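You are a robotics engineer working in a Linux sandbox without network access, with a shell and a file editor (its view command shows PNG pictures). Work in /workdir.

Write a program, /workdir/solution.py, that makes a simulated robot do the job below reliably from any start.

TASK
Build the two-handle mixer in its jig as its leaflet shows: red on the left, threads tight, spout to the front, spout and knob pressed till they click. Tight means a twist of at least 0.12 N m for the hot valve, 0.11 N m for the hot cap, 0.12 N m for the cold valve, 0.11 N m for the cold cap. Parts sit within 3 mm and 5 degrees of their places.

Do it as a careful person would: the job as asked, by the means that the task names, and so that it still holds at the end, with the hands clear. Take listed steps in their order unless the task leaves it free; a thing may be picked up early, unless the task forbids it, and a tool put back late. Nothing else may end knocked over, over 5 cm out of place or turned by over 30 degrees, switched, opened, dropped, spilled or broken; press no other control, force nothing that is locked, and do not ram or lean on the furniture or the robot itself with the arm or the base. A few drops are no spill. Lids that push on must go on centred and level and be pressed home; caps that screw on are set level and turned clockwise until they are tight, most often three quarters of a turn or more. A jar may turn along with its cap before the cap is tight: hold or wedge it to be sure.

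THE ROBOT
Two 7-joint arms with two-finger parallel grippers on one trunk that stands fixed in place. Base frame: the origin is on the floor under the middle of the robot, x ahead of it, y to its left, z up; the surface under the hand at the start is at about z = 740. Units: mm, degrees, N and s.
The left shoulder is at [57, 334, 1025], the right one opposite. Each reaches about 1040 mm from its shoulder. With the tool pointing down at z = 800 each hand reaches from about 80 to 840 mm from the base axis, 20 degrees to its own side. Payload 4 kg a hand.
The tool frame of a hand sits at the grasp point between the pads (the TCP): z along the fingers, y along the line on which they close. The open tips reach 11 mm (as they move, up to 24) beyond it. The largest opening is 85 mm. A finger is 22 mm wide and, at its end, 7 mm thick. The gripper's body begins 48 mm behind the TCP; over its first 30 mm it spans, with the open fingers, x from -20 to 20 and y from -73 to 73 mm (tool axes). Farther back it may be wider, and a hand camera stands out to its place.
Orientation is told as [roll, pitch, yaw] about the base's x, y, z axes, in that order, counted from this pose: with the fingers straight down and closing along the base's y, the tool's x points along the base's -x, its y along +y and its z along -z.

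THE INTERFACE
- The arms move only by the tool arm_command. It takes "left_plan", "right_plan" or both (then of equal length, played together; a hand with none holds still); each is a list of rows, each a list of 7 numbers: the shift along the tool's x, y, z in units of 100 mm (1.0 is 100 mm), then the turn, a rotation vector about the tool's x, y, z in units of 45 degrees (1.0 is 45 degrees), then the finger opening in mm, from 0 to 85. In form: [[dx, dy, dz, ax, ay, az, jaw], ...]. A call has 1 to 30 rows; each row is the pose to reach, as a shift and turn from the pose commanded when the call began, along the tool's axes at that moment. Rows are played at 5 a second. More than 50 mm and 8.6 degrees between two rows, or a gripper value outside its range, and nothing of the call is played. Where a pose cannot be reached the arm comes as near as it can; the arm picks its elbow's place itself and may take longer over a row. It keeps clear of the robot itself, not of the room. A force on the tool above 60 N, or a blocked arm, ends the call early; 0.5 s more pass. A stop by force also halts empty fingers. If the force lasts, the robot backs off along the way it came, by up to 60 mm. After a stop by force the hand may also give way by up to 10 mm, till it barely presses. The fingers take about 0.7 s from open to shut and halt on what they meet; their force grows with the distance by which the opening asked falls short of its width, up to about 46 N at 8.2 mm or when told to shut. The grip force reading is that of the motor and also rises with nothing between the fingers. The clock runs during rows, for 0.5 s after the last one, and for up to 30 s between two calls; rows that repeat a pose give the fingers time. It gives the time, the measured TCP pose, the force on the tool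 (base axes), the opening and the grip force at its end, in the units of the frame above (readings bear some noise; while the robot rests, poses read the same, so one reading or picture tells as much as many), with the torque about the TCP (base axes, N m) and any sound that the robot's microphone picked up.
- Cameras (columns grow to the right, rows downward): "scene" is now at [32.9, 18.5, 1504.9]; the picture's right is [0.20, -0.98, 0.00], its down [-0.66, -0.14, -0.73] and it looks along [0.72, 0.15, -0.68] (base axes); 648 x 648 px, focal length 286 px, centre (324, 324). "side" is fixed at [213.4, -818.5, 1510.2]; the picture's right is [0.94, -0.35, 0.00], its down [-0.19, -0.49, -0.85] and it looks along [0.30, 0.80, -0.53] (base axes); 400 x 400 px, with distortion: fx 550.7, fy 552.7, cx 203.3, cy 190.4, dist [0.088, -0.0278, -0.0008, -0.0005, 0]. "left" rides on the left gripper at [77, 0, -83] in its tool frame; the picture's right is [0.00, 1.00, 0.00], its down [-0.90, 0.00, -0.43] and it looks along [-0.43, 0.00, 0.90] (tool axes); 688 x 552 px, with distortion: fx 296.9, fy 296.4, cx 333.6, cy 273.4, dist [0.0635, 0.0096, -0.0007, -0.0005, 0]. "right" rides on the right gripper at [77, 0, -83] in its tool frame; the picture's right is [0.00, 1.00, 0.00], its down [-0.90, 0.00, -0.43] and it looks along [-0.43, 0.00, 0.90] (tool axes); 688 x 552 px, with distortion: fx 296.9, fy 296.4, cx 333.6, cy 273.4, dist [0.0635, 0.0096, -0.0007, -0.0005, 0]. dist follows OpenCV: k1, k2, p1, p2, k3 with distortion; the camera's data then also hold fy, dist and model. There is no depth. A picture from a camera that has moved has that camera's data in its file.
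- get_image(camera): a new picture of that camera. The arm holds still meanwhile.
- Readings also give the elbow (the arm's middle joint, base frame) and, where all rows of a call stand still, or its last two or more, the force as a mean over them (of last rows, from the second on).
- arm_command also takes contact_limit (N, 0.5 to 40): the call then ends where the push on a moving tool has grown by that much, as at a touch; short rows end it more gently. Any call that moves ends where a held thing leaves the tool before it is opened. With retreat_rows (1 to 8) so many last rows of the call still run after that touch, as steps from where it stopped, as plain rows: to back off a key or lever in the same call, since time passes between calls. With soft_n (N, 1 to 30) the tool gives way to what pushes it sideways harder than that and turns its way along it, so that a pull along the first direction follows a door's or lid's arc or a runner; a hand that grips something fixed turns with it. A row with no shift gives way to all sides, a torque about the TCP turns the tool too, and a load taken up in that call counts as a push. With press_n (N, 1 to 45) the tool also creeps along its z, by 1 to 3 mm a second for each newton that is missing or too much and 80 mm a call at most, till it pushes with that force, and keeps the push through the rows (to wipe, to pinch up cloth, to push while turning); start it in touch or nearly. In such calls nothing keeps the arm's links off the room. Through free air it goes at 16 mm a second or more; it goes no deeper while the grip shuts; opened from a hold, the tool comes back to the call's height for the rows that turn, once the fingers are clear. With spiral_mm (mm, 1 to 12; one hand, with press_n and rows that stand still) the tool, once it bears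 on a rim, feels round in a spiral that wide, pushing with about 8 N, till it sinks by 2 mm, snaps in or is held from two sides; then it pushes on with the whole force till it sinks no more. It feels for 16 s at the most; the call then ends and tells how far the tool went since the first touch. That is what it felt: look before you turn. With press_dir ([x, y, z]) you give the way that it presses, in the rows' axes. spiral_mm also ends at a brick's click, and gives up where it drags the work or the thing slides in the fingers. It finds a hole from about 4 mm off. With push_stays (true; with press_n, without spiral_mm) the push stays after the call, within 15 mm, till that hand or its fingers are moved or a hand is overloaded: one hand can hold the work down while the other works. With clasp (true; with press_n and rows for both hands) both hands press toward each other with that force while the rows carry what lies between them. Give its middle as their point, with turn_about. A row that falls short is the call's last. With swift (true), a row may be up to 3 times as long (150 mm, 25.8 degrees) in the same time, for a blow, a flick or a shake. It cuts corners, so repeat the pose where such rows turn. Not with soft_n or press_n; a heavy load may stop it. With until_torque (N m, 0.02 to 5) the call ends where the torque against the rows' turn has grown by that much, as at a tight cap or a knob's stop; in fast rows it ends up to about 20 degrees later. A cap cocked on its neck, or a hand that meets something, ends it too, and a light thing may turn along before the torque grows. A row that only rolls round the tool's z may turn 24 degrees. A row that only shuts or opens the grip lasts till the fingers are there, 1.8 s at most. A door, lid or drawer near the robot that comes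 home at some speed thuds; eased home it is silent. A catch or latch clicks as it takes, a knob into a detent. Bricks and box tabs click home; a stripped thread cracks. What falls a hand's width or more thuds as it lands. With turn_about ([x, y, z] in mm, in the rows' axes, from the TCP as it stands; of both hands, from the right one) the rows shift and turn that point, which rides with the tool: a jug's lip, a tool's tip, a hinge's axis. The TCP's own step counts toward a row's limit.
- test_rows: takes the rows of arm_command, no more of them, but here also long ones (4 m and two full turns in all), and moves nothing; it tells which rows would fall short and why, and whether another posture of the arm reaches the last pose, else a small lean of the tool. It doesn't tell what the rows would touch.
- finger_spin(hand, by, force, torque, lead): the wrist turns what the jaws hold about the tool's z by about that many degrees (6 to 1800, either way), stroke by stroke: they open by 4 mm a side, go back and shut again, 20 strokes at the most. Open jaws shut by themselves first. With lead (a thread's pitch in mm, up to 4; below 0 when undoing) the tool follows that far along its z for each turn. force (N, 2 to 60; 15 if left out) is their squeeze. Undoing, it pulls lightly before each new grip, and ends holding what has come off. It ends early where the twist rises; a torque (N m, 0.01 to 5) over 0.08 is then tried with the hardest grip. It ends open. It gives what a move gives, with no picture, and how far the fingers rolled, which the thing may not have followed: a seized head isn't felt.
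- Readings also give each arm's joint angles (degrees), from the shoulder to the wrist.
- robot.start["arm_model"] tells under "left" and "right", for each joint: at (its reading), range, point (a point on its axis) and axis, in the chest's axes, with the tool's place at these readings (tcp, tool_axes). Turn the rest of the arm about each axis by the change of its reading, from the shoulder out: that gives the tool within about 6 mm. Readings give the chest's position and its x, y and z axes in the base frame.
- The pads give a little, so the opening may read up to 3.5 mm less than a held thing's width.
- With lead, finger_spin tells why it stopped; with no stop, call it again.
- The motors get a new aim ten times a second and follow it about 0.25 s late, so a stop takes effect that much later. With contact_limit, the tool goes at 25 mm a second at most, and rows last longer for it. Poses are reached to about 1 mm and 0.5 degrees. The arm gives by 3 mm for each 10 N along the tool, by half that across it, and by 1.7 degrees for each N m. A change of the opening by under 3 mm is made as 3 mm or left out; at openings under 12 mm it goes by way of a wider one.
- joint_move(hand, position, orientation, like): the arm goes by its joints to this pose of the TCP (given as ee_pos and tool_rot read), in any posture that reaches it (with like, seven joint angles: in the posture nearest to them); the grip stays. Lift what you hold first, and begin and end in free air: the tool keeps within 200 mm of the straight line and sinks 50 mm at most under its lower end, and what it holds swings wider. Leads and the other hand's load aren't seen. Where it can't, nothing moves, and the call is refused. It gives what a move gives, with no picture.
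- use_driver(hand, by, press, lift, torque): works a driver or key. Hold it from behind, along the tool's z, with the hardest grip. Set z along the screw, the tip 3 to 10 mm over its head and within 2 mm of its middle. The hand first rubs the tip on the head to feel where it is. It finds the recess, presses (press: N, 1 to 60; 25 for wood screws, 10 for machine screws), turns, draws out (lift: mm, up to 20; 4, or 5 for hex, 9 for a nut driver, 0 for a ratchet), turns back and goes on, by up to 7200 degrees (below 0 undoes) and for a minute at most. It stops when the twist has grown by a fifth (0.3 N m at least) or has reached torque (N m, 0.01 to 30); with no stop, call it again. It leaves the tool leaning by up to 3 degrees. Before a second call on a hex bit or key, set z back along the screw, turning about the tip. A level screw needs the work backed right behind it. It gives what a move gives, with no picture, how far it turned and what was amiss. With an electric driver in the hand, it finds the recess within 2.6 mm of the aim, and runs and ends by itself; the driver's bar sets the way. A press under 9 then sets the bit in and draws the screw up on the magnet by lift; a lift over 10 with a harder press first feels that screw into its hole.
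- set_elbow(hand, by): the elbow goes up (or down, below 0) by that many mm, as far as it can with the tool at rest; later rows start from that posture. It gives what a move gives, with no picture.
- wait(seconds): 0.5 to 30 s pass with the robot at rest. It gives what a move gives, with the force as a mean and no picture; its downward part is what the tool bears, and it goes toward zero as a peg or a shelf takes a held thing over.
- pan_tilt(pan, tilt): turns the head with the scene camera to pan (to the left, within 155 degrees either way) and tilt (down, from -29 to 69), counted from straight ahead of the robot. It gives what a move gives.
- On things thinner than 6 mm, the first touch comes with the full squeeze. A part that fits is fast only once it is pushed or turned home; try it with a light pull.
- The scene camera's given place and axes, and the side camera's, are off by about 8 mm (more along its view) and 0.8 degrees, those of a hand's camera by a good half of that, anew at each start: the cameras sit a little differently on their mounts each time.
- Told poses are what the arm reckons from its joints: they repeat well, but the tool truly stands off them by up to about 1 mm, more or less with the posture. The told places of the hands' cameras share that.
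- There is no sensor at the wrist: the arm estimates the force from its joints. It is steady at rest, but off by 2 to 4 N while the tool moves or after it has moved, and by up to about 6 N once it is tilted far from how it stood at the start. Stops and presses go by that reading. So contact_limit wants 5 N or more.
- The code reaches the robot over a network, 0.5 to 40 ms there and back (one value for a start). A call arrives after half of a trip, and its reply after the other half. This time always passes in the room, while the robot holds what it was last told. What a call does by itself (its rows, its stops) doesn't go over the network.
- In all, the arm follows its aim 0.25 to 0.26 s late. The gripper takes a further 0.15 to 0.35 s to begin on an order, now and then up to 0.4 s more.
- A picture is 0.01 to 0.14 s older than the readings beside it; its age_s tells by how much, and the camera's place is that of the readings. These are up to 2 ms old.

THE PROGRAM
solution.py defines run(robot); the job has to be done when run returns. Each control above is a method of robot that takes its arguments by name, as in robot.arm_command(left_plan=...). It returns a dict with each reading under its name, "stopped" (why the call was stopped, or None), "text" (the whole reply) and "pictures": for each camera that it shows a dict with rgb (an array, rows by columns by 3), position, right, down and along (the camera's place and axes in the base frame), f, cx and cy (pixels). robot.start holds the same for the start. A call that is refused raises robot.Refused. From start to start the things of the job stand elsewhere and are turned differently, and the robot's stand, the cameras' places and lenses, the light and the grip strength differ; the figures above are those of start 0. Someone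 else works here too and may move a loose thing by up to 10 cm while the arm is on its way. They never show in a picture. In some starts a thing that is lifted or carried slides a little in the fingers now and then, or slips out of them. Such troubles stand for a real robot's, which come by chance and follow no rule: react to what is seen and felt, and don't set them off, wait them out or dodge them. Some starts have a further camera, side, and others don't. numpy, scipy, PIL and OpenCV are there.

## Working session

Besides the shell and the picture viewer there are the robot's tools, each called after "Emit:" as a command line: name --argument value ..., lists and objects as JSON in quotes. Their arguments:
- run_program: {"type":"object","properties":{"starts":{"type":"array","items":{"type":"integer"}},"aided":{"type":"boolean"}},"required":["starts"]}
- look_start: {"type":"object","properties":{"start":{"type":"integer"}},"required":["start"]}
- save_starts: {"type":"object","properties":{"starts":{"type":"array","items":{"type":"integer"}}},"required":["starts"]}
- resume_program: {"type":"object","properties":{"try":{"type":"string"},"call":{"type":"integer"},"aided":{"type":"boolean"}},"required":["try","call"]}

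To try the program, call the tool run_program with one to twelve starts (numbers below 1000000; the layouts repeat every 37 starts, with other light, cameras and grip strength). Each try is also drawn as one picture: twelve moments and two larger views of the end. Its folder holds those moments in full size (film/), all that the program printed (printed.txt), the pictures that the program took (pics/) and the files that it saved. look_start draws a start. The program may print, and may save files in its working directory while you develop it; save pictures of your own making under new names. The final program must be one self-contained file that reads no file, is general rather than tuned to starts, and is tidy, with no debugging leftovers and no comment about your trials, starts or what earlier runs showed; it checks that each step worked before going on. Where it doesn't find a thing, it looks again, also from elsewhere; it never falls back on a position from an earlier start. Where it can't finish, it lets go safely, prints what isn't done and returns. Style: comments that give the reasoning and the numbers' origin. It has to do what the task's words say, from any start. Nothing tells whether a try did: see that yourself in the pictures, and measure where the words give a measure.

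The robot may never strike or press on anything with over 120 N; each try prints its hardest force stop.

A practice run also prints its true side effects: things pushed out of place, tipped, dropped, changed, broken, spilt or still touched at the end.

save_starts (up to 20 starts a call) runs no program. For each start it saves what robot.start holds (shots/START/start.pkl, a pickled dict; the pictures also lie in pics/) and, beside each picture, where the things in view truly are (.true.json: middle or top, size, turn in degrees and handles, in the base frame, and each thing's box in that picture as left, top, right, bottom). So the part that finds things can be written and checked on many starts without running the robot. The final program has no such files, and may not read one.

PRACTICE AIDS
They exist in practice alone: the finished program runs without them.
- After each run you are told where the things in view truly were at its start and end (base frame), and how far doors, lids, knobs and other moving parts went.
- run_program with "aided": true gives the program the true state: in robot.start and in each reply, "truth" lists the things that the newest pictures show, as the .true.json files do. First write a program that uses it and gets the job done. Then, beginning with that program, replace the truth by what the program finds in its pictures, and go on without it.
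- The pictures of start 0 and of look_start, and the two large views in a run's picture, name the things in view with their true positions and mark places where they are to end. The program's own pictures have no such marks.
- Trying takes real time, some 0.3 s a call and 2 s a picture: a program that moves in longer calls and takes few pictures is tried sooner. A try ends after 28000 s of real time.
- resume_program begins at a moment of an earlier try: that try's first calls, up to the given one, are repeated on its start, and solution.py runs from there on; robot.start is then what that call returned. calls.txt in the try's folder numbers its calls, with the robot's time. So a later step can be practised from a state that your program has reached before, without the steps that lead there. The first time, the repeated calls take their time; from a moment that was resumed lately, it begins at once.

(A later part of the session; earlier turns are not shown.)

```bash
cd /workdir && sed -n 1,420p src/h_job.py
```

```text
# ------------------------------------------------------------------------------------------
# The job.
# ------------------------------------------------------------------------------------------
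ATTEMPTS = 12
# Where the hands look for parts, in the work frame: the first five cover the board.
LOOKOUTS = [(-90, 250), (90, 250), (-110, 0), (-90, -250), (90, -250),
            (55, 45), (55, -45), (150, 0), (-260, 150), (-260, -150),
            (-100, 450), (-100, -450), (100, 450), (100, -450)]
TWIST = 0.35  # N m: the torque reading wanders by up to 0.3 while the wrist turns


class Job:
    def __init__(self, robot):
        self.readings = dict(robot.start)
        self.arms = [Arm(robot, self.readings, name) for name in ("left", "right")]
        self.scene = None
        self.busy = None      # the arm that isn't parked
        self.load = None      # what it holds, in the tool's frame
        self.origin = None    # the tool's pose and the grip with which that was taken
        self.last_seen = {}   # where each kind of part went missing
        self.trying = []      # the poses at which the present attempt has looked, taken and put
        self.turned = {}      # how far each threaded part has been turned
        self.fast = set()     # the parts that are tight or have clicked
        self.done = []

    @property
    def held(self):
        """What the hand holds, in the base frame, as a list of one or none."""
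        return [self.load.at(self.busy.pose @ self.load.pose)] if self.load else []

    # Getting about.
    def go(self, arm, tool):
        if self.busy is not arm or (arm.contorted and not self.load):
            self.park()
        self.busy = arm
        travel(arm, self.scene, tool, self.load)

    def park(self):
        """The arm's posture depends on the way it came: its elbow drifts outward over time, and a
        hand that has leant far may come back with its wrist bent the wrong way round."""
        arm = self.busy
        if not arm:
            return
        try:
            travel(arm, self.scene, arm.parking)
        except Trouble:  # a move by the joints may sink 50 mm, so it begins over everything
            high = raised(arm.aim, HIGHEST_WAY - arm.aim[2, 3])
            arm.play(arm.way(arm.aim, arm.within_reach(high)))
        if not arm.parked: print("unwind", arm.name)  # DEV
        arm.unwind()
        self.busy = None

    def look_at(self, point, distance, count, arms=None, subject=None):
        views = []
        stops = viewpoints(arms or self.arms, self.scene, point, distance, count, subject)
        for arm, tool in sorted(stops, key=lambda stop: stop[0].roll(stop[1])):
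            if self.busy is not arm:
                self.park()
            arm.jaw = OPEN
            self.go(arm, tool)
            self.trying.append(tool)
            views.append(arm.look())
        return views

    def look_closely(self, thing, arm=None):
        """Two views from near by, taken with this arm if it can."""
        where = thing.centre, 45 + thing.shape.radius, 2
        return (arm and self.look_at(*where, [arm], thing)) or self.look_at(*where, None, thing)

    # Finding things.
    def survey(self):
        """Find the board with the head, then calibrate each hand's camera on it and look for
        the parts."""
        self.park()
        for arm in self.arms:
            arm.move(arm.parking)
            arm.unwind()
        for pan, nod in ((0, 42), (20, 36), (-20, 36), (0, 55)):
            self.arms[0].call("pan_tilt", pan=pan, tilt=nod)
            picture = self.arms[0].call("get_image", camera="scene")["pictures"]["scene"]
            work = find_board(View(picture))
            if work is None:
                continue
            self.scene = scene = Scene(work, self.scene.mounted if self.scene else ())
            views = []
            for arm in self.arms:
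                own = self.look_at(apply(scene.work, PORT_TOP * Z), 130, 5, [arm])
                for x, y in LOOKOUTS[:5]:
                    if (y + 1) * arm.side > 0:
                        own += self.look_at(apply(scene.work, (x, y, 0)), 200, 2, [arm])
                fit = calibrate(arm, scene, own)
                print("calibrated", arm.name, round(fit, 2), scene.work[:3, 3])  # DEV
                if fit < 0.4:  # a true fit gives 0.55 or more
                    scene.adrift = True
                    break
                views += own
            else:
                search(self.missing(), scene, views)
                print("missing", self.missing())  # DEV
                return
            self.park()
        raise Trouble("the board wasn't found")

    def missing(self):
        kinds = [step.kind for step in STEPS if step.name not in self.scene.mounted]
        for thing in self.scene.loose:
            kinds.remove(thing.kind)
        return kinds

    def lose(self, part, point):
        self.scene.loose = [thing for thing in self.scene.loose if thing.tag is not part.tag]
        self.last_seen[part.kind] = point

    def find(self, step):
        """The part for the step. An unknown one is sought where it was last, then all over."""
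        scene, views = self.scene, []
        last = self.last_seen.get(step.kind, scene.work[:3, 3]) * [1, 1, 0] + scene.work[2, 3] * Z
        places = sorted(apply(scene.work, np.c_[LOOKOUTS, np.zeros(len(LOOKOUTS))]),
                        key=lambda place: np.linalg.norm(place - last))
        for place, count in [(last, 3)] + [(place, 2) for place in places]:
            if step.kind not in self.missing():
                break
            # A ring stands in for whatever may lie there, to get views past the body.
            stand_in = Thing("ring", shifted(*place))
            views = views[-5:] + self.look_at(place, 190, count, None, stand_in)
            for thing in list(scene.loose):
                near = views_of(thing.sample, views, scene.things(thing), 3)
                if (len(near) > 1
                        and likeness(refine(thing, near), near, scene.things()) < LIKELY / 2):
                    self.lose(thing, thing.centre)
            self.seek_on_seat(step, views)
            if step.name in scene.mounted:
                return None
            search(self.missing(), scene, views)
        parts = [thing for thing in scene.loose if thing.kind == step.kind]
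        if not parts:
            scene.mirages = []
            raise Lost(f"the {step.name} wasn't found")
        seat = apply(scene.work, (step.x, step.y, step.home))
        return min(parts, key=lambda part: np.linalg.norm((part.centre - seat)[:2]))

    def seated(self, step):
        """The step's mounted part, in the base frame."""
        return self.scene.placed(self.scene.mounted[step.name])[0]

    def on_seat(self, step, views, heights):
        """The step's part fitted over its seat from these heights above home, how far above home
        it is, and its likeness."""
        scene, others = self.scene, self.scene.things() + self.held
        part = self.seated(step) if step.name in scene.mounted else Thing(step.kind, None)
        leans = [np.eye(4)]
        if step.kind in ("rod", "knob"):
            leans += [turned_about(ROD_PIVOT, towards(side), ROD_LEAN)
                      for side in range(0, 360, 45)]
        poses = [scene.work @ lean @ shifted(step.x, step.y, step.home + height) @ spin
                 for lean in leans for height in heights
                 for spin in spins(step.kind, PERIOD.get(step.kind, 0))]
        play = 0.5 if step.kind in ("rod", "knob", "spout") else 0.1
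        aside = 1 if step.kind == "handle" else play  # lest the board's error pass for a turn
        rise = 0.3 if step.kind == "rod" else 2
        spread = aside, aside, rise, 2 * play, 2 * play, 5
        part = best_fit(part, poses, views, others, spread=spread)
        return part, part.pose[2, 3] - scene.work[2, 3] - step.home, likeness(part, views, others)

    def seek_on_seat(self, step, views):
        """A part that was let go over its seat may have got there, or be stuck on the way."""
        seat = Thing(step.kind, self.scene.work @ shifted(step.x, step.y, step.home))
        views = views_of(seat.sample[seat.sample[:, 2] > seat.centre[2]], views, [], 3)
        if len(views) > 1:
            heights = np.arange(0, step.entry - step.home + 3, 3)
            part, height, score = self.on_seat(step, views, heights)
            if score > 1.2 * LIKELY and height < step.proud + 2:
                self.mount(step, part)
            elif score > 1.2 * LIKELY:
                self.scene.loose.append(part)

    def mount(self, step, part):
        """Note the part as sitting on its seat. Only rod, knob and spout have play to lean."""
        seen = inv(self.scene.work) @ part.pose
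        height = step.home + step.proud * (step.name not in self.fast)
        pose = shifted(step.x, step.y, height) @ turned(Z, heading(seen[:3, 0]))
        if step.kind in ("rod", "knob"):
            top = apply(seen, part.shape.high[2] * Z)
            lean = turned_about(ROD_PIVOT, rotation_vector(swing(Z, top - ROD_PIVOT)))
            pose = lean @ pose
            if step.kind == "knob":
                self.scene.mounted["rod"].pose = lean @ shifted(step.x, step.y, ROD_FOOT)
        elif step.kind == "spout":
            pose = raised(seen, height - seen[2, 3])
        self.scene.mounted[step.name] = part.at(pose)

    def measure(self, step, views=None):
        """Refit a mounted part, from near by if the views leave a doubt. Returns how far above
        home it is."""
        for views in (views, None):
            views = views or self.look_closely(self.seated(step))
            track(self.scene, views)
            part, height, score = self.on_seat(step, views, {0, step.proud})
            print("measure", step.name, round(height, 1), round(score, 2), "off", apply(inv(self.scene.work), part.centre)[:2] - (step.x, step.y), "yaw", round(heading(part.pose[:3, 0]), 1), self.scene.work[:2, 3])  # DEV
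            # The thin rod's outline finds more edges by chance.
            if score > (1 if step is ROD else 0.7) * LIKELY and height < step.proud + 2.5:
                self.mount(step, part)
                return height
        del self.scene.mounted[step.name]
        self.lose(part, part.centre)
        raise Trouble(f"the {step.name} isn't on its seat")

    # Carrying.
    def bring(self, step, part):
        """Take the part to its seat, or to where it can be taken better."""
        scene = self.scene
        plan, _ = plan_step(self.arms, scene, part, step, self.arms)
        views = self.look_closely(part, plan and plan.arm)
        self.last_seen.setdefault(part.kind, part.centre)
        part = relocate(part, scene, views)
        if not part:
            raise Trouble(f"the {step.name} isn't where it was")
        # The arm that has looked shares its errors with the pictures, so it has the first turn.
        for arm in sorted(self.arms, key=lambda arm: arm is not self.busy):
            plan, direct = plan_step(self.arms, scene, part, step, [arm])
            if plan:
                break
        else:
            scene.loose.remove(part)
            scene.mirages.append(part)
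            raise Trouble(f"the hands can't get at the {step.name}")
        print("plan", step.name, direct, arm.name, round(plan.cost, 1), part.centre, round(tilt(part.pose)), "lean", round(angle((plan.take @ plan.grasp)[:3, 2], -Z)), round(angle((plan.put @ plan.grasp)[:3, 2], -Z)))  # DEV
        goal = self.pick(part, plan, views)
        if direct:
            self.come_forward(arm)
            self.insert(step, plan, goal)
        else:
            self.set_down(arm, plan.put @ plan.grasp, plan.grip)

    def reach_in(self, arm, tool):
        """The last of the way to a grasp. A touch just short of it is the table under the tips."""
        self.trying.append(tool)
        arm.move(backed_off(tool, 22))
        short = arm.feel(tool)
        if short > 3.5:
            raise Trouble("something is in the fingers' way")
        if short > 1.2:
            arm.move(backed_off(arm.aim, 1))

    @staticmethod
    def grasp(arm, grip, name, jaw=0):
        arm.grip(jaw)
        if not grip.narrow - 3.5 < arm.gap < grip.wide + 2:  # the pads give by up to 3.5 mm
            raise Trouble(f"the {name} isn't between the fingers")

    def let_go(self, arm, grip):
        """Open well clear of the part, as far as its neighbours allow, and back away. Pads that
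        spring open give it a twist, so they first ease off in steps. The gripper makes no step
        under 3 mm, and none at an opening under 12."""
        points = self.scene.obstacles()
        for more in (-1, 3.6, 3.6) if arm.gap > 13 else ():
            arm.grip(arm.gap + more)

        def roomy(boxes):
            return floor_clearance(self.scene, arm.pose, boxes) > 2 and all(
                hand_clearance(backed_off(arm.pose, back), boxes[:4], points) > 5
                for back in (0, 15, 30, APPROACH))

        plays = [play for play in (24, 18, 13) if roomy(hand_boxes(grip.wide + play))]
        arm.grip(grip.wide + max(plays + [grip.play]))
        arm.move(backed_off(arm.aim, APPROACH), 15)

    def pick(self, part, plan, views):
        """Take the part and lift it. Returns the pose that the plan is to give it."""
        scene, arm, grip = self.scene, plan.arm, plan.grip
        arm.jaw = grip.wide + grip.play
        self.go(arm, backed_off(plan.take @ plan.grasp, APPROACH))
        view, others = arm.look(), scene.things(part)
        seen = settled(refine(part, views + [view], others, (2, 2, 2, 2, 2, 2), (3, 2, 1.5)), scene)
        fit = agreement(refine(seen, [view], others, (0.3,) * 6, (3, 2)), [view], others)
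        print("  before", round(fit, 2), seen.centre - part.centre)  # DEV
        self.lose(part, part.centre)
        if fit < 0.12:  # bare board gives about 0.05
            raise Trouble(f"the {part.kind} has been moved")
        tool = seen.pose @ inv(part.pose) @ plan.take @ plan.grasp
        self.reach_in(arm, tool)
        self.grasp(arm, grip, part.kind)
        x, _, z = (inv(arm.pose) @ tool)[:3, 3]
        held = inv(plan.take @ plan.grasp) @ part.pose
        if grip is HANDLE_GRIP:  # its arms centre it on the pads
            x = 0
        if grip is VALVE_GRIP:  # the pads turn the hexagon to their liking
            held = inv(plan.grasp) @ turned(Z, 30 if arm.gap < 24 else 0)
        self.load, self.origin = Thing(part.kind, shifted(x, 0, z) @ held), (tool, grip)
        out = way_out(scene, seen)
        if out[2] < LIFT - 1:
            arm.feel(arm.within_reach(shifted(*out) @ arm.aim))
        arm.move(arm.within_reach(raised(arm.aim, LIFT)), 12)
        return plan.put @ plan.grasp @ held

    def come_forward(self, arm):
        """The hands can hardly get at the strip behind the jig, so a part from the back of the
        board is carried round beside the jig and not over that strip."""
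        x, y, _ = apply(inv(self.scene.work) @ arm.aim, self.load.centre)
        shift = self.scene.work[:3, :3] @ (-x, np.copysign(max(180 - abs(y), 0), y), 0)
        via = shifted(*shift) @ arm.aim
        if (x > 70 and arm.effort(via) < np.inf
                and room_gauge(self.scene, arm.gap, self.load)(via) > 10):
            self.go(arm, via)

    def lower(self, arm, tool, near, may_search=True):
        """Feel down to this pose or a little beyond, and round the rim if that is in the way.
        Returns whether the tool ends near the pose."""
        self.trying.append(tool)
        at_rest = arm.push
        short = arm.feel(raised(tool, -2)) - 2
        print("  lower", round(short, 1))  # DEV
        if short > near and may_search:
            arm.spiral()
            arm.ease(at_rest)
            short = arm.feel(raised(arm.aim, tool[2, 3] - 2 - arm.aim[2, 3])) - 2
            print("  spiral", round(short, 1), arm.pose[:3, 3] - tool[:3, 3])  # DEV
        arm.ease(at_rest)
        return short <= near

    def sight_rod(self, arm):
        """The rod's tip as it stands now: it may topple in its guide at any time. The knob in the
        hand would hide it, so the camera steps aside."""
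        aside = arm.aim[:3, :3] @ (25 * CAMERA_DOWN)
        arm.move(arm.within_reach(shifted(*aside * np.sign(aside[2])) @ arm.aim))
        rod, _, score = self.on_seat(ROD, [arm.look()], [0])
        print("  rod", round(score, 2), apply(inv(self.scene.work) @ rod.pose, 95 * Z), "was", apply(self.scene.mounted["rod"].pose, 95 * Z))  # DEV
        if score > 0.7 * LIKELY:
            self.mount(ROD, rod)
        return apply(self.seated(ROD).pose, rod.shape.high[2] * Z)

    def insert(self, step, plan, goal):
        """Lower the held part onto its seat, let go, and look that it is there. Two parts can't
        feel round for their places. The knob would drag the rod along, so it is aimed anew; the
        rod swings in the pads once it has missed, so it has to be taken anew."""
        scene, arm, goal = self.scene, plan.arm, inv(self.scene.work) @ goal
        depth = step.entry - goal[2, 3]
        near = np.clip(depth - 13, 3.5, 16)  # a part that is 13 mm on slides the rest by itself
        for _ in range({"knob": 3, "rod": 1}.get(step.kind, 2)):
            self.go(arm, raised(scene.work @ goal, depth + HOVER) @ inv(self.load.pose))
            track(scene, [arm.look()], self.held)
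            seat = scene.work @ goal
            if step.kind == "knob":
                seat = shifted(*(self.sight_rod(arm) - seat[:3, 3])[:2]) @ seat
            tool = seat @ inv(self.load.pose)
            arm.move(raised(tool, depth + HOVER - 2))
            if self.lower(arm, tool, near, may_search=step.kind not in ("knob", "rod")):
                break
            arm.move(raised(arm.aim, tool[2, 3] + depth + HOVER - arm.aim[2, 3]), 12)
        else:
            raise Trouble(f"the {step.name} won't go in")
        part, self.load = self.load, None
        self.mount(step, part.at(scene.work @ shifted(step.x, step.y, step.home)
                                 @ turned(Z, heading(goal[:3, 0]))))
        self.let_go(arm, plan.grip)
        self.measure(step, None if step.kind in ("handle", "rod", "spout") else [arm.look()])

    def set_down(self, arm, tool, grip):
        self.go(arm, raised(tool, LIFT))
        self.lower(arm, tool, 7)
        part, self.load = self.load, None
        self.last_seen[part.kind] = apply(arm.pose, part.centre)
        self.let_go(arm, grip)

    def recover(self):
        """Leave the hand empty and in free air. A part that it still holds is set down where it
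        was taken, or at a free spot or, failing that, straight below."""
        arm = self.busy
        if self.load and arm.gap > 2.5:
            tool, grip = self.origin
            spot = tool[:3, 3]
            if self.scene.adrift:  # its place has slid too; a front corner is clear of the jig
                spot = apply(self.scene.work, (-80, 280 * arm.side, 0))
            elif self.load.kind == "rod":  # it would miss its narrow stand
                spot, _ = free_spots(self.scene, self.load)
            tool = shifted(*(spot - tool[:3, 3])[:2]) @ tool
            with suppress(Trouble):
                arm.move(arm.within_reach(raised(arm.aim, 20)), 10)
                if arm.gap > 2.5:  # by now, fingers that have lost it are shut
                    return self.set_down(arm, tool, grip)
        if self.load and arm.gap > 2.5:
            with suppress(Trouble):
                arm.feel(raised(arm.aim, TABLE_TOP - arm.aim[2, 3]))
        if self.load:
            self.last_seen[self.load.kind], self.load = arm.pose[:3, 3], None
        if arm:
            with suppress(Trouble):
                arm.grip(max(arm.jaw, arm.gap + 14))
                arm.move(arm.within_reach(backed_off(arm.aim, APPROACH)), 10)
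            if arm.contorted:
                with suppress(Trouble):
                    self.park()

    # Making parts fast.
    def screw(self, step):
        """Turn the part clockwise, stroke by stroke, till the thread's end stops it."""
        scene, grip = self.scene, GRIPS[step.kind][0]
        part = scene.mounted[step.name]
        hexagon = grip is VALVE_GRIP
        home = shifted(step.x, step.y, step.home) @ turned(Z, heading(part.pose[:3, 0]))
        arm, grasp, stroke = plan_turning(
            self.arms, scene, part.at(scene.work @ home), grip,
            range(30, 360, 60) if hexagon else range(0, 360, 20), 60 if hexagon else 10, 300)
        print("screw", step.name, arm.name, stroke, round(angle(grasp[:3, 2], -Z)))  # DEV
        opening, length = grip.wide + grip.play, 360 * step.proud / step.pitch
        total, stops = self.turned.get(step.name, 0), []
        most = max(total, length) + 360

        def tool(turn, total):
            height = max(1 - total / length, 0) * step.proud
            return raised(scene.work @ home, height) @ turned(Z, -turn) @ grasp

        def between(start, end):
            return np.linspace(start, end, int(abs(end - start) / ROW_TURN) + 2)[1:]

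        def twist(start, end, **options):
            """Returns how far into the stroke the hand got, and whether the torque stopped it."""
            poses = [tool(turn, total + turn) for turn in between(start, end)]
```

```bash
cd /workdir && sed -n 420,660p src/h_job.py
```

```text
            poses = [tool(turn, total + turn) for turn in between(start, end)]
            stopped = arm.play(poses, **options)
            if stopped and "torque" not in stopped:
                raise Trouble(f"the {arm.name} arm stopped: {stopped}")
            across = (inv(scene.work @ home) @ arm.pose @ inv(grasp))[:3, 0]
            print("  stroke", round(total + wrap(-heading(across) - stroke / 2) + stroke / 2), "stopped" if stopped else "", arm.gap)  # DEV
            return wrap(-heading(across) - stroke / 2) + stroke / 2, bool(stopped)

        def valve_stroke():
            """A tight valve's corners pry the fingers apart, which takes 0.22 N m or more: a
            squeeze of 20 N on 11 mm. Near the thread's end the hand goes in short bits, lest the
            pads jump a corner."""
            self.grasp(arm, grip, step.name, grip.narrow - 5)
            width, made, stopped, free_run = arm.gap, 0, False, length - 20 - total
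            while made < stroke - 3 and arm.gap < width + 1:
                width = min(width, arm.gap)
                if made < free_run - 10 and not stopped:
                    made, stopped = twist(made, min(free_run, stroke), until_torque=TWIST)
                else:
                    made, stopped = twist(made, min(made + 10, stroke))
            return made, arm.gap >= width + 1

        def cap_stroke():
            """The joints' friction may end a turn too, but not three times in a row."""
            self.grasp(arm, grip, step.name)
            made = 0
            while made < stroke - 5:
                made, stopped = twist(made, stroke, until_torque=TWIST)
                stops.extend([total + made] * stopped)
                if len(stops) > 2 and stops[-1] - stops[-3] < 70:
                    return made, True
            return made, False

        def next_stroke(made):
            arm.grip(opening)
            arm.follow([tool(turn, total) for turn in between(made, 0)])

        arm.jaw = opening
        self.go(arm, backed_off(tool(0, total), APPROACH))
        track(scene, [arm.look()])
        self.reach_in(arm, tool(0, total))
        while True:
            made, tight = valve_stroke() if hexagon else cap_stroke()
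            total = self.turned[step.name] = total + made
            if tight or total > most:
                break
            next_stroke(made)
        if tight and not hexagon:
            # A stopped hand swings back a little and may undo the cap or the valve under it, so
            # the last turn runs its course. The pads slip at about 0.3 N m: well over what is
            # asked, and too little to harm a thread.
            next_stroke(made)
            self.grasp(arm, grip, step.name)
            twist(0, 30)
        arm.grip(opening)
        arm.move(backed_off(arm.aim, APPROACH), 15)
        # If the stop didn't come where the thread ends, the part's height has to tell.
        if not (tight and abs(total - length) < 120) and self.measure(step) > 1.2:
            raise Trouble(f"the {step.name} isn't tight")
        self.fast.add(step.name)
        self.mount(step, self.seated(step))

    def click(self, step, arm):
        """Press harder and harder till the click is heard. Small steps of force let pads that
        begin to slip go only a few millimetres."""
        at_rest, point = arm.push, apply(arm.pose, tip_reach(arm.gap) * Z)
        for force in range(12, 46, 3):
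            stopped = arm.press(force, point)
            sunk = point[2] - apply(arm.pose, tip_reach(arm.gap) * Z)[2]
            print("  press", force, arm.reading("ft_force"), apply(arm.pose, tip_reach(arm.gap) * Z) - point, self.readings.get("clicked"))  # DEV
            if self.readings["clicked"]:
                self.fast.add(step.name)
            if self.readings["clicked"] or stopped or sunk > 5:
                break
        arm.ease(at_rest)

    def press_knob(self, step):
        """The knob clicks only while it is straight on the rod, and a push on its top cocks it
        unless the pushing face is level. So the pads hold it; they pass on 23 to 31 N. If that
        is too little, the flat of the shut fingers takes over."""
        self.hold_knob(step)
        if step.name not in self.fast:
            self.touch_knob(step)

    def touch_knob(self, step):
        """Lay the shut fingers on the knob, draw the rod upright by it, and press it if it hasn't
        clicked yet."""
        knob = self.seated(step)
        top = apply(knob.pose, knob.shape.high[2] * Z)
        arm, tool = plan_knob_touch(self.arms, self.scene, knob, top, step.name not in self.fast)
        print("touch knob", arm.name, top, round(angle(tool[:3, 2], -Z)))  # DEV
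        arm.jaw = 0
        self.go(arm, raised(tool, 25))
        arm.move(raised(tool, 8))
        arm.feel(raised(tool, -3))
        arm.move(shifted(*(apply(self.scene.work, ROD_PIVOT) - top)[:2]) @ arm.aim, 1)
        if step.name not in self.fast:
            self.click(step, arm)
        arm.move(raised(arm.aim, LIFT), 15)
        self.measure(step)

    def hold_knob(self, step):
        """Take the knob, stand the rod upright by it, and press it if it hasn't clicked yet."""
        knob = self.seated(step)
        upright = turned_about(apply(self.scene.work, ROD_PIVOT),
                               rotation_vector(swing(knob.pose[:3, 2], Z)))
        plan = plan_move(self.arms, self.scene, knob,
                         Berths(spun(upright @ knob.pose, range(0, 360, 10)), 0, 1))
        if not plan:  # the spout may leave no room for the fingers
            return self.touch_knob(step)
        arm, grip, tool = plan.arm, plan.grip, plan.take @ plan.grasp
        print("hold knob", arm.name, round(plan.cost, 1), round(tilt(knob.pose), 1), "lean", round(angle(tool[:3, 2], -Z)))  # DEV
        arm.jaw = grip.wide + grip.play
        self.go(arm, backed_off(tool, APPROACH))
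        self.reach_in(arm, tool)
        self.grasp(arm, grip, step.name)
        arm.move(upright @ tool, 2)
        self.mount(step, knob.at(upright @ knob.pose))
        if step.name not in self.fast:
            self.click(step, arm)
        self.let_go(arm, grip)
        self.measure(step)

    def stand_up_rod(self, step):
        for _ in range(3):
            if tilt(self.seated(step).pose) > ROD_LEAN / 2:
                self.hold_knob(step)

    def press_spout(self, step):
        """Held from above at the start of its bend, the spout follows the hand's turn and is
        pressed along its axis. It is turned to the front first: once home it is stiff."""
        scene, spout, grip = self.scene, self.seated(step), SPOUT_TOP_GRIP
        height = step.home + step.proud * (step.name not in self.fast)
        front = scene.work @ shifted(step.x, step.y, height) @ turned(Z, 180)
        off = self.swivel(step)
        arm, grasp = plan_spout_press(self.arms, scene, spout, (front, front @ turned(Z, off)))
        print("spout", arm.name, round(off), round(angle(grasp[:3, 2], -Z)))  # DEV
        arm.jaw = grip.wide + grip.play
        tool = front @ turned(Z, off) @ grasp
        self.go(arm, backed_off(tool, APPROACH))
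        self.reach_in(arm, tool)
        self.grasp(arm, grip, step.name)
        arm.follow([front @ turned(Z, turn) @ grasp
                    for turn in np.linspace(off, 0, int(abs(off) / 5) + 2)[1:]])
        self.mount(step, spout.at(front))
        if step.name not in self.fast:
            self.click(step, arm)
        self.let_go(arm, grip)
        self.measure(step)

    def swivel(self, step):
        """How far the mounted part is turned from pointing to the front."""
        return wrap(heading(self.scene.mounted[step.name].pose[:3, 0]) - 180, PERIOD[step.kind])

    def check_square(self, step):
        """A handle may turn a little as it is let go; once seated it turns only with its valve, so
        one that is askew has to come off again. A close look tells its turn to about 1 degree;
        twice that is taken off the 5 that are allowed."""
        if abs(self.swivel(step)) > 3:
            self.scene.loose.append(self.seated(step))
            del self.scene.mounted[step.name]
            raise Trouble(f"the {step.name} is askew")

    def install(self, step):
        self.readings["clicked"], searches = False, 0
        self.scene.mirages, self.scene.tried = [], []
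        for attempt in range(ATTEMPTS):
            self.trying = []
            try:
                if self.scene.adrift:
                    self.survey()
                if attempt and step.name in self.scene.mounted:
                    self.measure(step)
                part = step.name not in self.scene.mounted and self.find(step)
                if part:
                    self.bring(step, part)
                if step.name not in self.scene.mounted:
                    continue
                if step.pitch:
                    self.screw(step)
                if step.kind == "handle" and attempt < ATTEMPTS / 2:
                    self.check_square(step)
                if step.clicks and step.name not in self.fast:
                    (self.press_knob if step.kind == "knob" else self.press_spout)(step)
                    if step.name not in self.fast:
                        raise Trouble(f"the {step.name} didn't click")
                if step.kind == "knob":
                    self.stand_up_rod(step)
                if step.kind == "spout" and abs(self.swivel(step)) > 3:
                    self.press_spout(step)
                    raise Trouble("the spout didn't point to the front")
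                self.last_seen.pop(step.kind, None)
                self.done.append(step.name)
                return
            except Trouble as trouble:
                print(f"{step.name}: {trouble}")
                self.scene.tried += self.trying
                self.recover()
                searches += isinstance(trouble, Lost)
                if searches == 2:
                    break
        raise Trouble(f"gave up on the {step.name}")

    def inspect(self):
        """A last look at all that shows of the mixer; the valves are under their shrouds."""
        views = self.look_at(apply(self.scene.work, 110 * Z), 130, 4)
        for step in STEPS[2:]:
            try:
                self.measure(step, views)
                if step.kind == "knob":  # the spout's click may have toppled the rod
                    self.stand_up_rod(step)
            except Trouble as trouble:
                print(f"{step.name}: {trouble}")
                self.recover()
            if step.name not in self.scene.mounted:
                self.done.remove(step.name)


def run(robot):
    job = Job(robot)
    try:
        job.survey()
        for step in STEPS:
            job.install(step)
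        job.inspect()
    except Exception as trouble:  # whatever it is, the hands are to let go
        print(__import__("traceback").format_exc())  # DEV
        print(f"Stopped: {trouble}.")
        job.recover()
    with suppress(Trouble):
        job.park()
    left = [step.name for step in STEPS if step.name not in job.done]
    print(f"Not done: {', '.join(left)}." if left else "The mixer is built.")
```

```bash
cd /workdir && cat src/f_plan.py src/g_steps.py
```

```text
# ------------------------------------------------------------------------------------------
# Choosing how to take a part. The pads always close across its axis; the hand may come in along
# that axis or at a slant to it. A slant brings far places within reach, and it stands a lying
# part up: the hand leans one way to take it and the other way to set it down.
# ------------------------------------------------------------------------------------------
class Grip(NamedTuple):
    narrow: float        # the part's width between the pads, from
    wide: float          # to
    low: float           # the stretch of its axis that the pads may cover, from
    high: float          # to
    slant: float = 180   # the most that the hand may slant from that axis
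    play: float = 10     # how much wider the fingers open
    cost: float = 0
    centred: float = 20  # at a smaller slant the part is held in the middle of the pads' width


VALVE_GRIP = Grip(22, 25.4, 14, 30, play=8)  # across the flats, or the corners if it lies
HANDLE_GRIP = Grip(30, 41, 4, 12, slant=15, play=7)  # between its arms
CAP_GRIP = Grip(24, 24, 2, 12)
GRIPS = {
    "hot valve": [VALVE_GRIP],
    "cold valve": [VALVE_GRIP],
    "shroud": [Grip(38.5, 41.5, 17, 31)],
    "handle": [HANDLE_GRIP],
    "hot cap": [CAP_GRIP],
    "cold cap": [CAP_GRIP],
    "rod": [Grip(10, 10, 80, 86, slant=75), Grip(5, 5, 55, 69, play=14, cost=0.5)],
    "knob": [Grip(15, 15, 3, 15)],
    "ring": [Grip(42, 42, 4, 14, play=8)],
    "spout": [Grip(18, 18, 60, 80, play=14), Grip(18, 18, 85, 105, play=14)],
}
SLANTS = [0, 5, -5, 15, -15, *range(10, 181, 10), *range(-170, 0, 10)]
APPROACH, LIFT = 40.0, 35.0  # LIFT frees a part from the deepest holder


@cache
def grasps(grip, slant):
    """Tool poses in a part's frame that close along its y axis, with their costs, best first.
    A grasp is good if the grip's stretch lies 4 mm or more inside the pads' edges."""
    line, tip = np.linspace(grip.low * Z, grip.high * Z, 9), tip_reach(grip.narrow)
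    found = []
    for depth, aside in itertools.product(np.arange(1, 14, 1.5), (0, -3, 3, -6, 6, -8, 8)):
        tool = (shifted(*line[4]) @ turned(Y, slant) @ FINGERS_DOWN
                @ shifted(aside, 0, depth - tip))
        x, _, z = apply(inv(tool), line).T
        hold = np.clip(np.minimum(PAD_HALF_WIDTH - abs(x), tip - z) / 4, 0, 1).mean()
        if hold > 0.35 and abs(slant) <= grip.slant and not (aside and abs(slant) < grip.centred):
            found.append((grip.cost + 3 * (1 - hold) + abs(aside) / 30, tool))
    return sorted(found, key=lambda pair: pair[0])


@cache
def gripping_hand(grip):
    """The open hand and the shut pads, whose tips reach farthest."""
    return np.vstack([hand_boxes(grip.wide + grip.play), hand_boxes(grip.narrow)[:1]])


def gripping_frames(part):
    """The part's frame, turned about its axis to each way in which the pads can close on it."""
    if part.kind == "handle":
        return spun(part.pose, range(45, 360, 90))
    if "valve" in part.kind and tilt(part.pose) < 45:
        return spun(part.pose, range(30, 360, 60))
    level = heading(part.pose[2, :3])  # at this turn the y axis is level
    return spun(part.pose, level + np.arange(0, 360, 10))


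@cache
def pinches(kind):
    """Places where the pads could close on a part, usual or not: pairs of opposite points of its
    surface, as their middle, their direction and their distance."""
    shape, found = SHAPES[kind], []
    total = np.cumsum(shape.areas)
    for k in np.searchsorted(total, np.linspace(0, total[-1], 122)[1:-1]):
        point, normal = shape.points[k], shape.normals[k]
        deep = (point - shape.points) @ normal
        aside = np.linalg.norm(shape.points - point + deep[:, None] * normal, axis=1)
        width = deep[(aside < 2.5) & (shape.normals @ normal < -0.9) & (deep < 45)].max(initial=0)
        if width > 4:
            found.append((point - width / 2 * normal, normal, round(width)))
    return found


def way_out(scene, part):
    """The shift that frees a part with the least rubbing: straight up, unless it has fallen under
    something."""
    if tilt(part.pose) < 30:
        return LIFT * Z
    nearest, cloud = cKDTree(scene.obstacles(part)), part.cloud
    ways = [Z] + [apply(turned(Z, side) @ turned(Y, slope), Z)
                  for slope in (40, 75) for side in range(0, 360, 30)]

    def rubbing(way):
        points = np.vstack([cloud + k * way for k in range(5, 61, 5)])
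        return (nearest.query(points, distance_upper_bound=3)[0] < 3).sum() - 10 * way[2]

    return LIFT * min(ways, key=rubbing)


def strain(arm, tool, rise):
    """How awkward the pose is, with the moves straight up and straight back from it."""
    lean = angle(tool[:3, 2], -Z)
    if lean > 92:
        return np.inf
    effort = max(map(arm.effort, (tool, raised(tool, rise), backed_off(tool, APPROACH))))
    return effort + (lean / 50) ** 2 + abs(tool[1, 3] - arm.shoulder[1]) / 1000


def crowding(scene, points, tool, grip, rise):
    """A cost that grows as the hand, open or shut, comes near the floor or the points, at this
    pose or on the way straight up from it."""
    boxes = gripping_hand(grip)
    floor, room = floor_clearance(scene, tool, boxes), AMPLE
    for height in np.arange(0, rise, 25):
        if floor > 0.8 and room > 1:
            room = min(room, hand_clearance(raised(tool, height), boxes, points))
    return 1 / floor + 4 / room + scene.staleness(tool) if floor > 0.8 and room > 1 else np.inf


def spares(part, tool, grip):
    """Whether the hand comes in and shuts without touching the part anywhere but in the grip."""
    cloud, wide_open = part.cloud, hand_boxes(grip.wide + grip.play)
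    checks = [(0, hand_boxes(grip.wide + 2), 0.3), (0, wide_open, 1), (20, wide_open, 1),
              (0, wide_open[4:], 8), (APPROACH, wide_open[4:], 8)]
    return all(hand_clearance(backed_off(tool, back), boxes, cloud) > least
               for back, boxes, least in checks)


class Berths:
    """Places where a part may be set down: frames with their z axis along the part's, each with
    a cost. rise is how far above them the way down begins. With front, it matters where the
    part's x axis ends up."""

    def __init__(self, frames, costs, rise, front=None):
        self.frames, self.rise, self.front = frames, rise, front
        self.costs = np.broadcast_to(costs, len(frames))

    def misfit(self, pose):
        return 0 if self.front is None else (angle(pose[:3, 0], self.front) / 40) ** 2

    def ranked(self, arm, grasp):
        """The reachable frames with their costs, cheapest first. The camera should look down on
        the work, since it guides the last millimetres."""
        found = []
        for frame, cost in zip(self.frames, self.costs):
            tool = frame @ grasp
            cost += strain(arm, tool, self.rise)
            if cost < np.inf:
                glance = angle(apply(tool, CAMERA_IN_TOOL) - tool[:3, 3], Z)
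                found.append((cost + max(glance - 55, 0) / 30, frame))
        return sorted(found, key=lambda pair: pair[0])


def usable(ranked, extra_cost, slack):
    """The ranked frames with their extra cost added, but for those that can't be near the best."""
    found, best = [], np.inf
    for cost, frame in ranked:
        if cost < best + slack:
            cost += extra_cost(frame)
            best = min(best, cost)
            found += [(cost, frame)] * bool(cost < np.inf)
    return found


class Plan(NamedTuple):
    cost: float
    arm: Arm
    grip: Grip
    grasp: np.ndarray  # the tool in either of the next two frames
    take: np.ndarray
    put: np.ndarray


def plan_move(arms, scene, part, berths):
    """The easiest way for one of the arms to bring the part to one of the berths, or None."""
    points = scene.obstacles(part)
    here = points[np.linalg.norm(points - part.centre, axis=1) < 300]
    there = points[cKDTree([frame[:3, 3] for frame in berths.frames]).query(points)[0] < 300]
    frames, options = gripping_frames(part), []
    for arm, grip, slant in itertools.product(arms, GRIPS[part.kind], SLANTS):
        for _, grasp in grasps(grip, slant)[:1]:
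            takes = sorted(((strain(arm, frame @ grasp, LIFT)
                             + angle(frame[:3, :3] @ grasp[:3, 0], arm.pose[:3, 0]) / 400, frame)
                            for frame in frames), key=lambda pair: pair[0])
            puts = takes[0][0] < np.inf and berths.ranked(arm, grasp)
            if puts:
                options.append((takes[0][0] + puts[0][0], arm, grip, slant, takes, puts))
    # Clearances take long to reckon, so the search ends with the first few good plans.
    plans, slack = [], 3 * (berths.front is not None)
    for bound, arm, grip, slant, takes, puts in sorted(options, key=lambda option: option[0]):
        found = []
        for grasp_cost, grasp in grasps(grip, slant):
            if len(found) == 3 or any(bound + grasp_cost + 0.5 > plan.cost for plan in plans):
                break

            def taking(frame):
                cost = crowding(scene, here, frame @ grasp, grip, LIFT)
                return cost if cost < np.inf and spares(part, frame @ grasp, grip) else np.inf

            good_takes = usable(takes, taking, slack)
            good_puts = good_takes and usable(
                puts, lambda frame: crowding(scene, there, frame @ grasp, grip, berths.rise), slack)
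            pairs = [Plan(grasp_cost + take_cost + put_cost
                          + berths.misfit(put @ inv(take) @ part.pose), arm, grip, grasp, take, put)
                     for take_cost, take in good_takes for put_cost, put in good_puts]
            found += sorted(pairs, key=lambda plan: plan.cost)[:1]
        plans += sorted(found, key=lambda plan: plan.cost)[:1]
        if len(plans) == 5:
            break
    return min(plans, key=lambda plan: plan.cost, default=None)


def plan_fetch(arms, scene, part, spots, skew):
    """The easiest way to bring a part out of an awkward place to one of the spots, just as it
    lies and by any pinch, or None. The pads may close askew by some degrees and swing it round."""
    points, cloud = scene.obstacles(part), part.cloud
    here = points[np.linalg.norm(points - part.centre, axis=1) < 350]
    options, middle = [], cloud.mean(0)
    for point, across, width in pinches(part.kind):
        point, across = apply(part.pose, point), part.pose[:3, :3] @ across
        slope = np.degrees(np.arcsin(np.clip(across[2], -1, 1)))
        slope *= abs(slope) > 15  # friction makes up for that much
        grip = Grip(width, width + 1 + abs(skew) // 3, -2, 2, centred=0)
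        lacking = max(scene.floor(point) + 4.7 - point[2], 0)  # the very tips nip a thin part
        cost = abs(slope) / 40 + np.linalg.norm(point - middle) / 30 + lacking
        for flip, slant in itertools.product((1, -1), (*range(-32, 33, 8), 45, -45, 60, -60)):
            frame = (shifted(*point + lacking * Z) @ turned(Z, heading(flip * across) - 90 + skew)
                     @ turned(X, flip * slope))
            tool = frame @ grasps(grip, slant)[0][1]
            options += [(cost + strain(arm, tool, LIFT), arm, grip, slant, frame) for arm in arms]
    axis = part.pose[:3, 2] * np.copysign(1, part.pose[2, 2])
    tip = min(angle(axis, Z), 40) * (part.kind == "handle")  # so that it falls flat
    lie = turned(unit(np.cross(axis, Z)), tip) @ shifted(*-part.centre)
    lie = raised(lie, -apply(lie, cloud)[:, 2].min())
    carries = [frame @ lie for spot in spots for frame in spun(shifted(*spot), range(0, 360, 30))]
    plans = []
    for cost, arm, grip, slant, frame in sorted(options, key=lambda option: option[0]):
        if cost == np.inf or len(plans) == 12:
            break
        clear = (pair for pair in grasps(grip, slant)
                 if floor_clearance(scene, frame @ pair[1], gripping_hand(grip)) > 0.8)
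        for grasp_cost, grasp in itertools.islice(clear, 0, 7, 3):
            tool = frame @ grasp
            take_cost = cost + grasp_cost + crowding(scene, here, tool, grip, LIFT)
            if take_cost < np.inf and spares(part, tool, grip):
                ranked = sorted(((strain(arm, carry @ tool, LIFT), carry) for carry in carries),
                                key=lambda pair: pair[0])
                puts = usable(
                    ranked, lambda carry: crowding(scene, points, carry @ tool, grip, LIFT), 0)
                plans += [Plan(take_cost + put_cost, arm, grip, grasp, frame, carry @ frame)
                          for put_cost, carry in puts[-1:]]
                break
    return min(plans, key=lambda plan: plan.cost, default=None)


# ------------------------------------------------------------------------------------------
# The leaflet's steps. Heights are those of a part's lower end above the board.
# ------------------------------------------------------------------------------------------
class Step(NamedTuple):
    name: str
    kind: str
    x: float
    y: float
    home: float          # its height in the end
    entry: float         # the top of what it goes into, onto or past
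    proud: float = 0.0   # how far above home it comes to rest before it is screwed or pressed
    pitch: float = 0.0   # of its thread
    clicks: bool = False


ROD_FOOT = 39.5
STEPS = [
    Step("hot valve", "hot valve", 0, PORT_Y, 58, PORT_TOP, 4.5, 1.5),
    Step("cold valve", "cold valve", 0, -PORT_Y, 58, PORT_TOP, 4.5, 1.5),
    Step("hot shroud", "shroud", 0, PORT_Y, PLATE_TOP, 125),
    Step("cold shroud", "shroud", 0, -PORT_Y, PLATE_TOP, 125),
    Step("hot handle", "handle", 0, PORT_Y, 96, 125),
    Step("cold handle", "handle", 0, -PORT_Y, 96, 125),
    Step("hot cap", "hot cap", 0, PORT_Y, 116, 125, 3.1, 1.0),
    Step("cold cap", "cold cap", 0, -PORT_Y, 116, 125, 3.1, 1.0),
    Step("rod", "rod", GUIDE_X, 0, ROD_FOOT, GUIDE_TOP),
    Step("knob", "knob", GUIDE_X, 0, 126, 134.5, 1.5, clicks=True),
    Step("ring", "ring", 0, 0, PLATE_TOP, 112),
    Step("spout", "spout", 0, 0, 59.5, HUB_TOP, 1.5, clicks=True),
]
ROD = next(step for step in STEPS if step.kind == "rod")
HOVER = 10.0  # above the entry
# The rod has play in its guide: it stands upright, or leans about this point by up to 2.5 degrees.
ROD_PIVOT, ROD_LEAN = np.array([GUIDE_X, 0, 51]), 2.5
SPOUT_TOP_GRIP = Grip(18, 18, 101, 125, slant=30, play=16)  # the pads reach into the bend


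def seat_berths(step, scene):
    """The seat, in all the turns that the hand may have there. The handles' arms end square to
    the body. Ring and rod may slide down the last bit, as the fingers have little room there."""
    seat = scene.work @ shifted(step.x, step.y, step.home + step.proud)
    first, stride = {"handle": (45, 90), "ring": (0, 5)}.get(step.kind, (0, 10))
    turns = range(first, 360, stride)
    drops = {"ring": (0, 6, 12, 18), "rod": (0, 5, 10)}.get(step.kind, (0,))
    return Berths([frame for drop in drops for frame in spun(raised(seat, drop), turns)],
                  np.repeat(drops, len(turns)) / 10, step.entry + HOVER - step.home - step.proud,
                  -scene.work[:3, 0] if step.kind == "spout" else None)


def free_spots(scene, part):
    """The handiest point on the board with room for the part and the fingers, and another."""
    grid = np.mgrid[-80:121:20, -300:301:20, :1].reshape(3, -1).T
    edge = np.minimum(grid[:, :2] - BOARD_LOW, BOARD_HIGH - grid[:, :2]).min(1)
    spots = apply(scene.work, grid)
    room = np.minimum(cKDTree(scene.obstacles(part)[:, :2]).query(spots[:, :2])[0], edge + 15)
    cost = (np.maximum(part.shape.radius + 35 - room, 0) * 20 + 2 * grid[:, 0]
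            + np.abs(spots[:, 1]))
    spots = spots[np.argsort(cost)]
    return spots[0], next(spot for spot in spots if np.linalg.norm(spot - spots[0]) > 120)


def rest_berths(scene, part):
    """Ways to set the part down at a free spot: upright if it stands so, else on its side."""
    middle = shifted(z=-part.shape.centre[2])
    radius = part.shape.high[1]
    lies = [(shifted(z=radius) @ ON_SIDE @ turned(Z, turn) @ middle, 2) for turn in (0, 180)]
    if part.kind in ("shroud", "handle", "hot cap", "cold cap", "knob", "ring"):
        lies = lies * (part.kind != "handle") + [(UPRIGHT, 0)]
    options = [(shifted(*spot) @ turned(Z, turn) @ lie, cost + extra) for lie, cost in lies
               for extra, spot in enumerate(free_spots(scene, part)) for turn in range(0, 360, 30)]
    return Berths(*zip(*options), LIFT)


def plan_step(arms, scene, part, step, takers):
    """A plan by which one of the takers brings the part to its seat, and True; or else to where
    it can be taken better, and False. The plan is None if they can't get at the part."""
    seat = seat_berths(step, scene)
    plan = plan_move(takers, scene, part, seat)
    if plan:
        return plan, True
    rest = rest_berths(scene, part)
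    for _ in range(0 if step.kind == "spout" else 5):  # the spout doesn't lie as it is put
        plan = plan_move(takers, scene, part, rest)
        if not plan:
            break
        if plan_move(arms, scene, part.at(plan.put @ inv(plan.take) @ part.pose), seat):
            return plan, False
        rest.costs = rest.costs + [3 * (angle(frame[:3, 2], plan.put[:3, 2]) < 40)
                                   for frame in rest.frames]
    fetches = (plan_fetch(takers, scene, part, free_spots(scene, part), skew)
               for skew in (0, 25, -25, 45, -45))
    return next(filter(None, fetches), None), False


def plan_turning(arms, scene, part, grip, start_turns, multiple, most):
    """The arm, its grasp in the part's frame and the longest clockwise stroke that it can make,
    as a multiple of so many degrees. The stroke may begin at any of the start turns."""
    points = scene.obstacles(part)
    points = points[np.linalg.norm(points - part.centre, axis=1) < 250]
    part_points = points[np.linalg.norm(points - part.centre, axis=1) < 40]
    options = []
    for slant in (0, 5, -5, 10, -10, 15, -15, 20, -20, 30, -30):
        roomy = [(cost + crowding(scene, part_points, part.pose @ grasp, grip, 1), grasp)
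                 for cost, grasp in grasps(grip, slant)]
        grasp_cost, grasp = min(roomy, key=lambda pair: pair[0])
        tools = np.array(spun(part.pose, range(0, 360, 10))) @ grasp
        free = np.array([crowding(scene, points, tool, grip, 1) < np.inf for tool in tools])
        for arm in arms:
            efforts = np.array([max(arm.effort(tool), arm.effort(backed_off(tool, APPROACH)))
                                for tool in tools])
            for start in start_turns:
                order = (start // 10 - np.arange(most // 10 + 1)) % 36
                count = np.cumprod((free & (efforts < 1.1))[order]).sum()
                stroke = 10 * (count - 1) // multiple * multiple
                if stroke >= 30:
                    options.append((grasp_cost + efforts[order[:count]].mean() + abs(slant) / 20
                                    + 1.5 * most / stroke, arm, turned(Z, start) @ grasp, stroke))
    if not options:
        raise Trouble(f"the hands can't get at the {part.kind}")
    return min(options, key=lambda option: option[0])[1:]


def plan_knob_touch(arms, scene, knob, top, level):
    """The arm, and its pose with the shut fingers on the knob's top. If they have to lie level,
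    that is with their ends or, where the arm is too short for that, with their side."""
    points, boxes, tools = scene.obstacles(knob), hand_boxes(0), []
    for side in range(0, 360, 15):
        axis = np.cross(towards(side), Z)
        tools += [backed_off(tool_pose(top, side), tip_reach(0)),
                  tool_pose(top, side, 90 * axis) @ shifted(PAD_HALF_WIDTH, 0, 8 - tip_reach(0))]
        for lean, roll in itertools.product(() if level else (20, 35, 50, 65), range(0, 360, 90)):
            tool = tool_pose(top, side + roll, lean * axis)
            corners = apply(tool, box_corners(both_halves(boxes[:1])))
            lowest = corners[corners[:, 2] < corners[:, 2].min() + 0.1].mean(0)
            tools.append(shifted(*top - lowest) @ tool)
    options = []
    for arm, tool in itertools.product(arms, tools):
        cost = strain(arm, tool, LIFT)
        if cost < np.inf:
            room = min(hand_clearance(raised(tool, up), boxes, points) for up in (0, LIFT))
            options += [(cost + 4 / room, arm, tool)] if room > 1 else []
    if not options:
        raise Trouble("the hands can't get at the knob")
    return min(options, key=lambda option: option[0])[1:]


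def plan_spout_press(arms, scene, spout, poses):
    """The arm and its grasp on the top of the riser, good for the spout at both poses."""
    points, grip, options = scene.obstacles(spout), SPOUT_TOP_GRIP, []
    for slant, flip in itertools.product(range(-20, 21, 5), (0, 180)):
        flipped = ((cost, turned(Z, flip) @ grasp) for cost, grasp in grasps(grip, slant))
        good = (pair for pair in flipped if spares(spout.at(np.eye(4)), pair[1], grip))
        for (cost, grasp), arm in itertools.product(itertools.islice(good, 1), arms):
            cost += sum(strain(arm, tool, 1) + crowding(scene, points, tool, grip, 1)
                        for tool in np.array(poses) @ grasp)
            options.append((cost + abs(slant) / 10, arm, grasp))
    cost, arm, grasp = min(options, key=lambda option: option[0])
    if cost == np.inf:
        raise Trouble("the hands can't get at the spout")
    return arm, grasp
```

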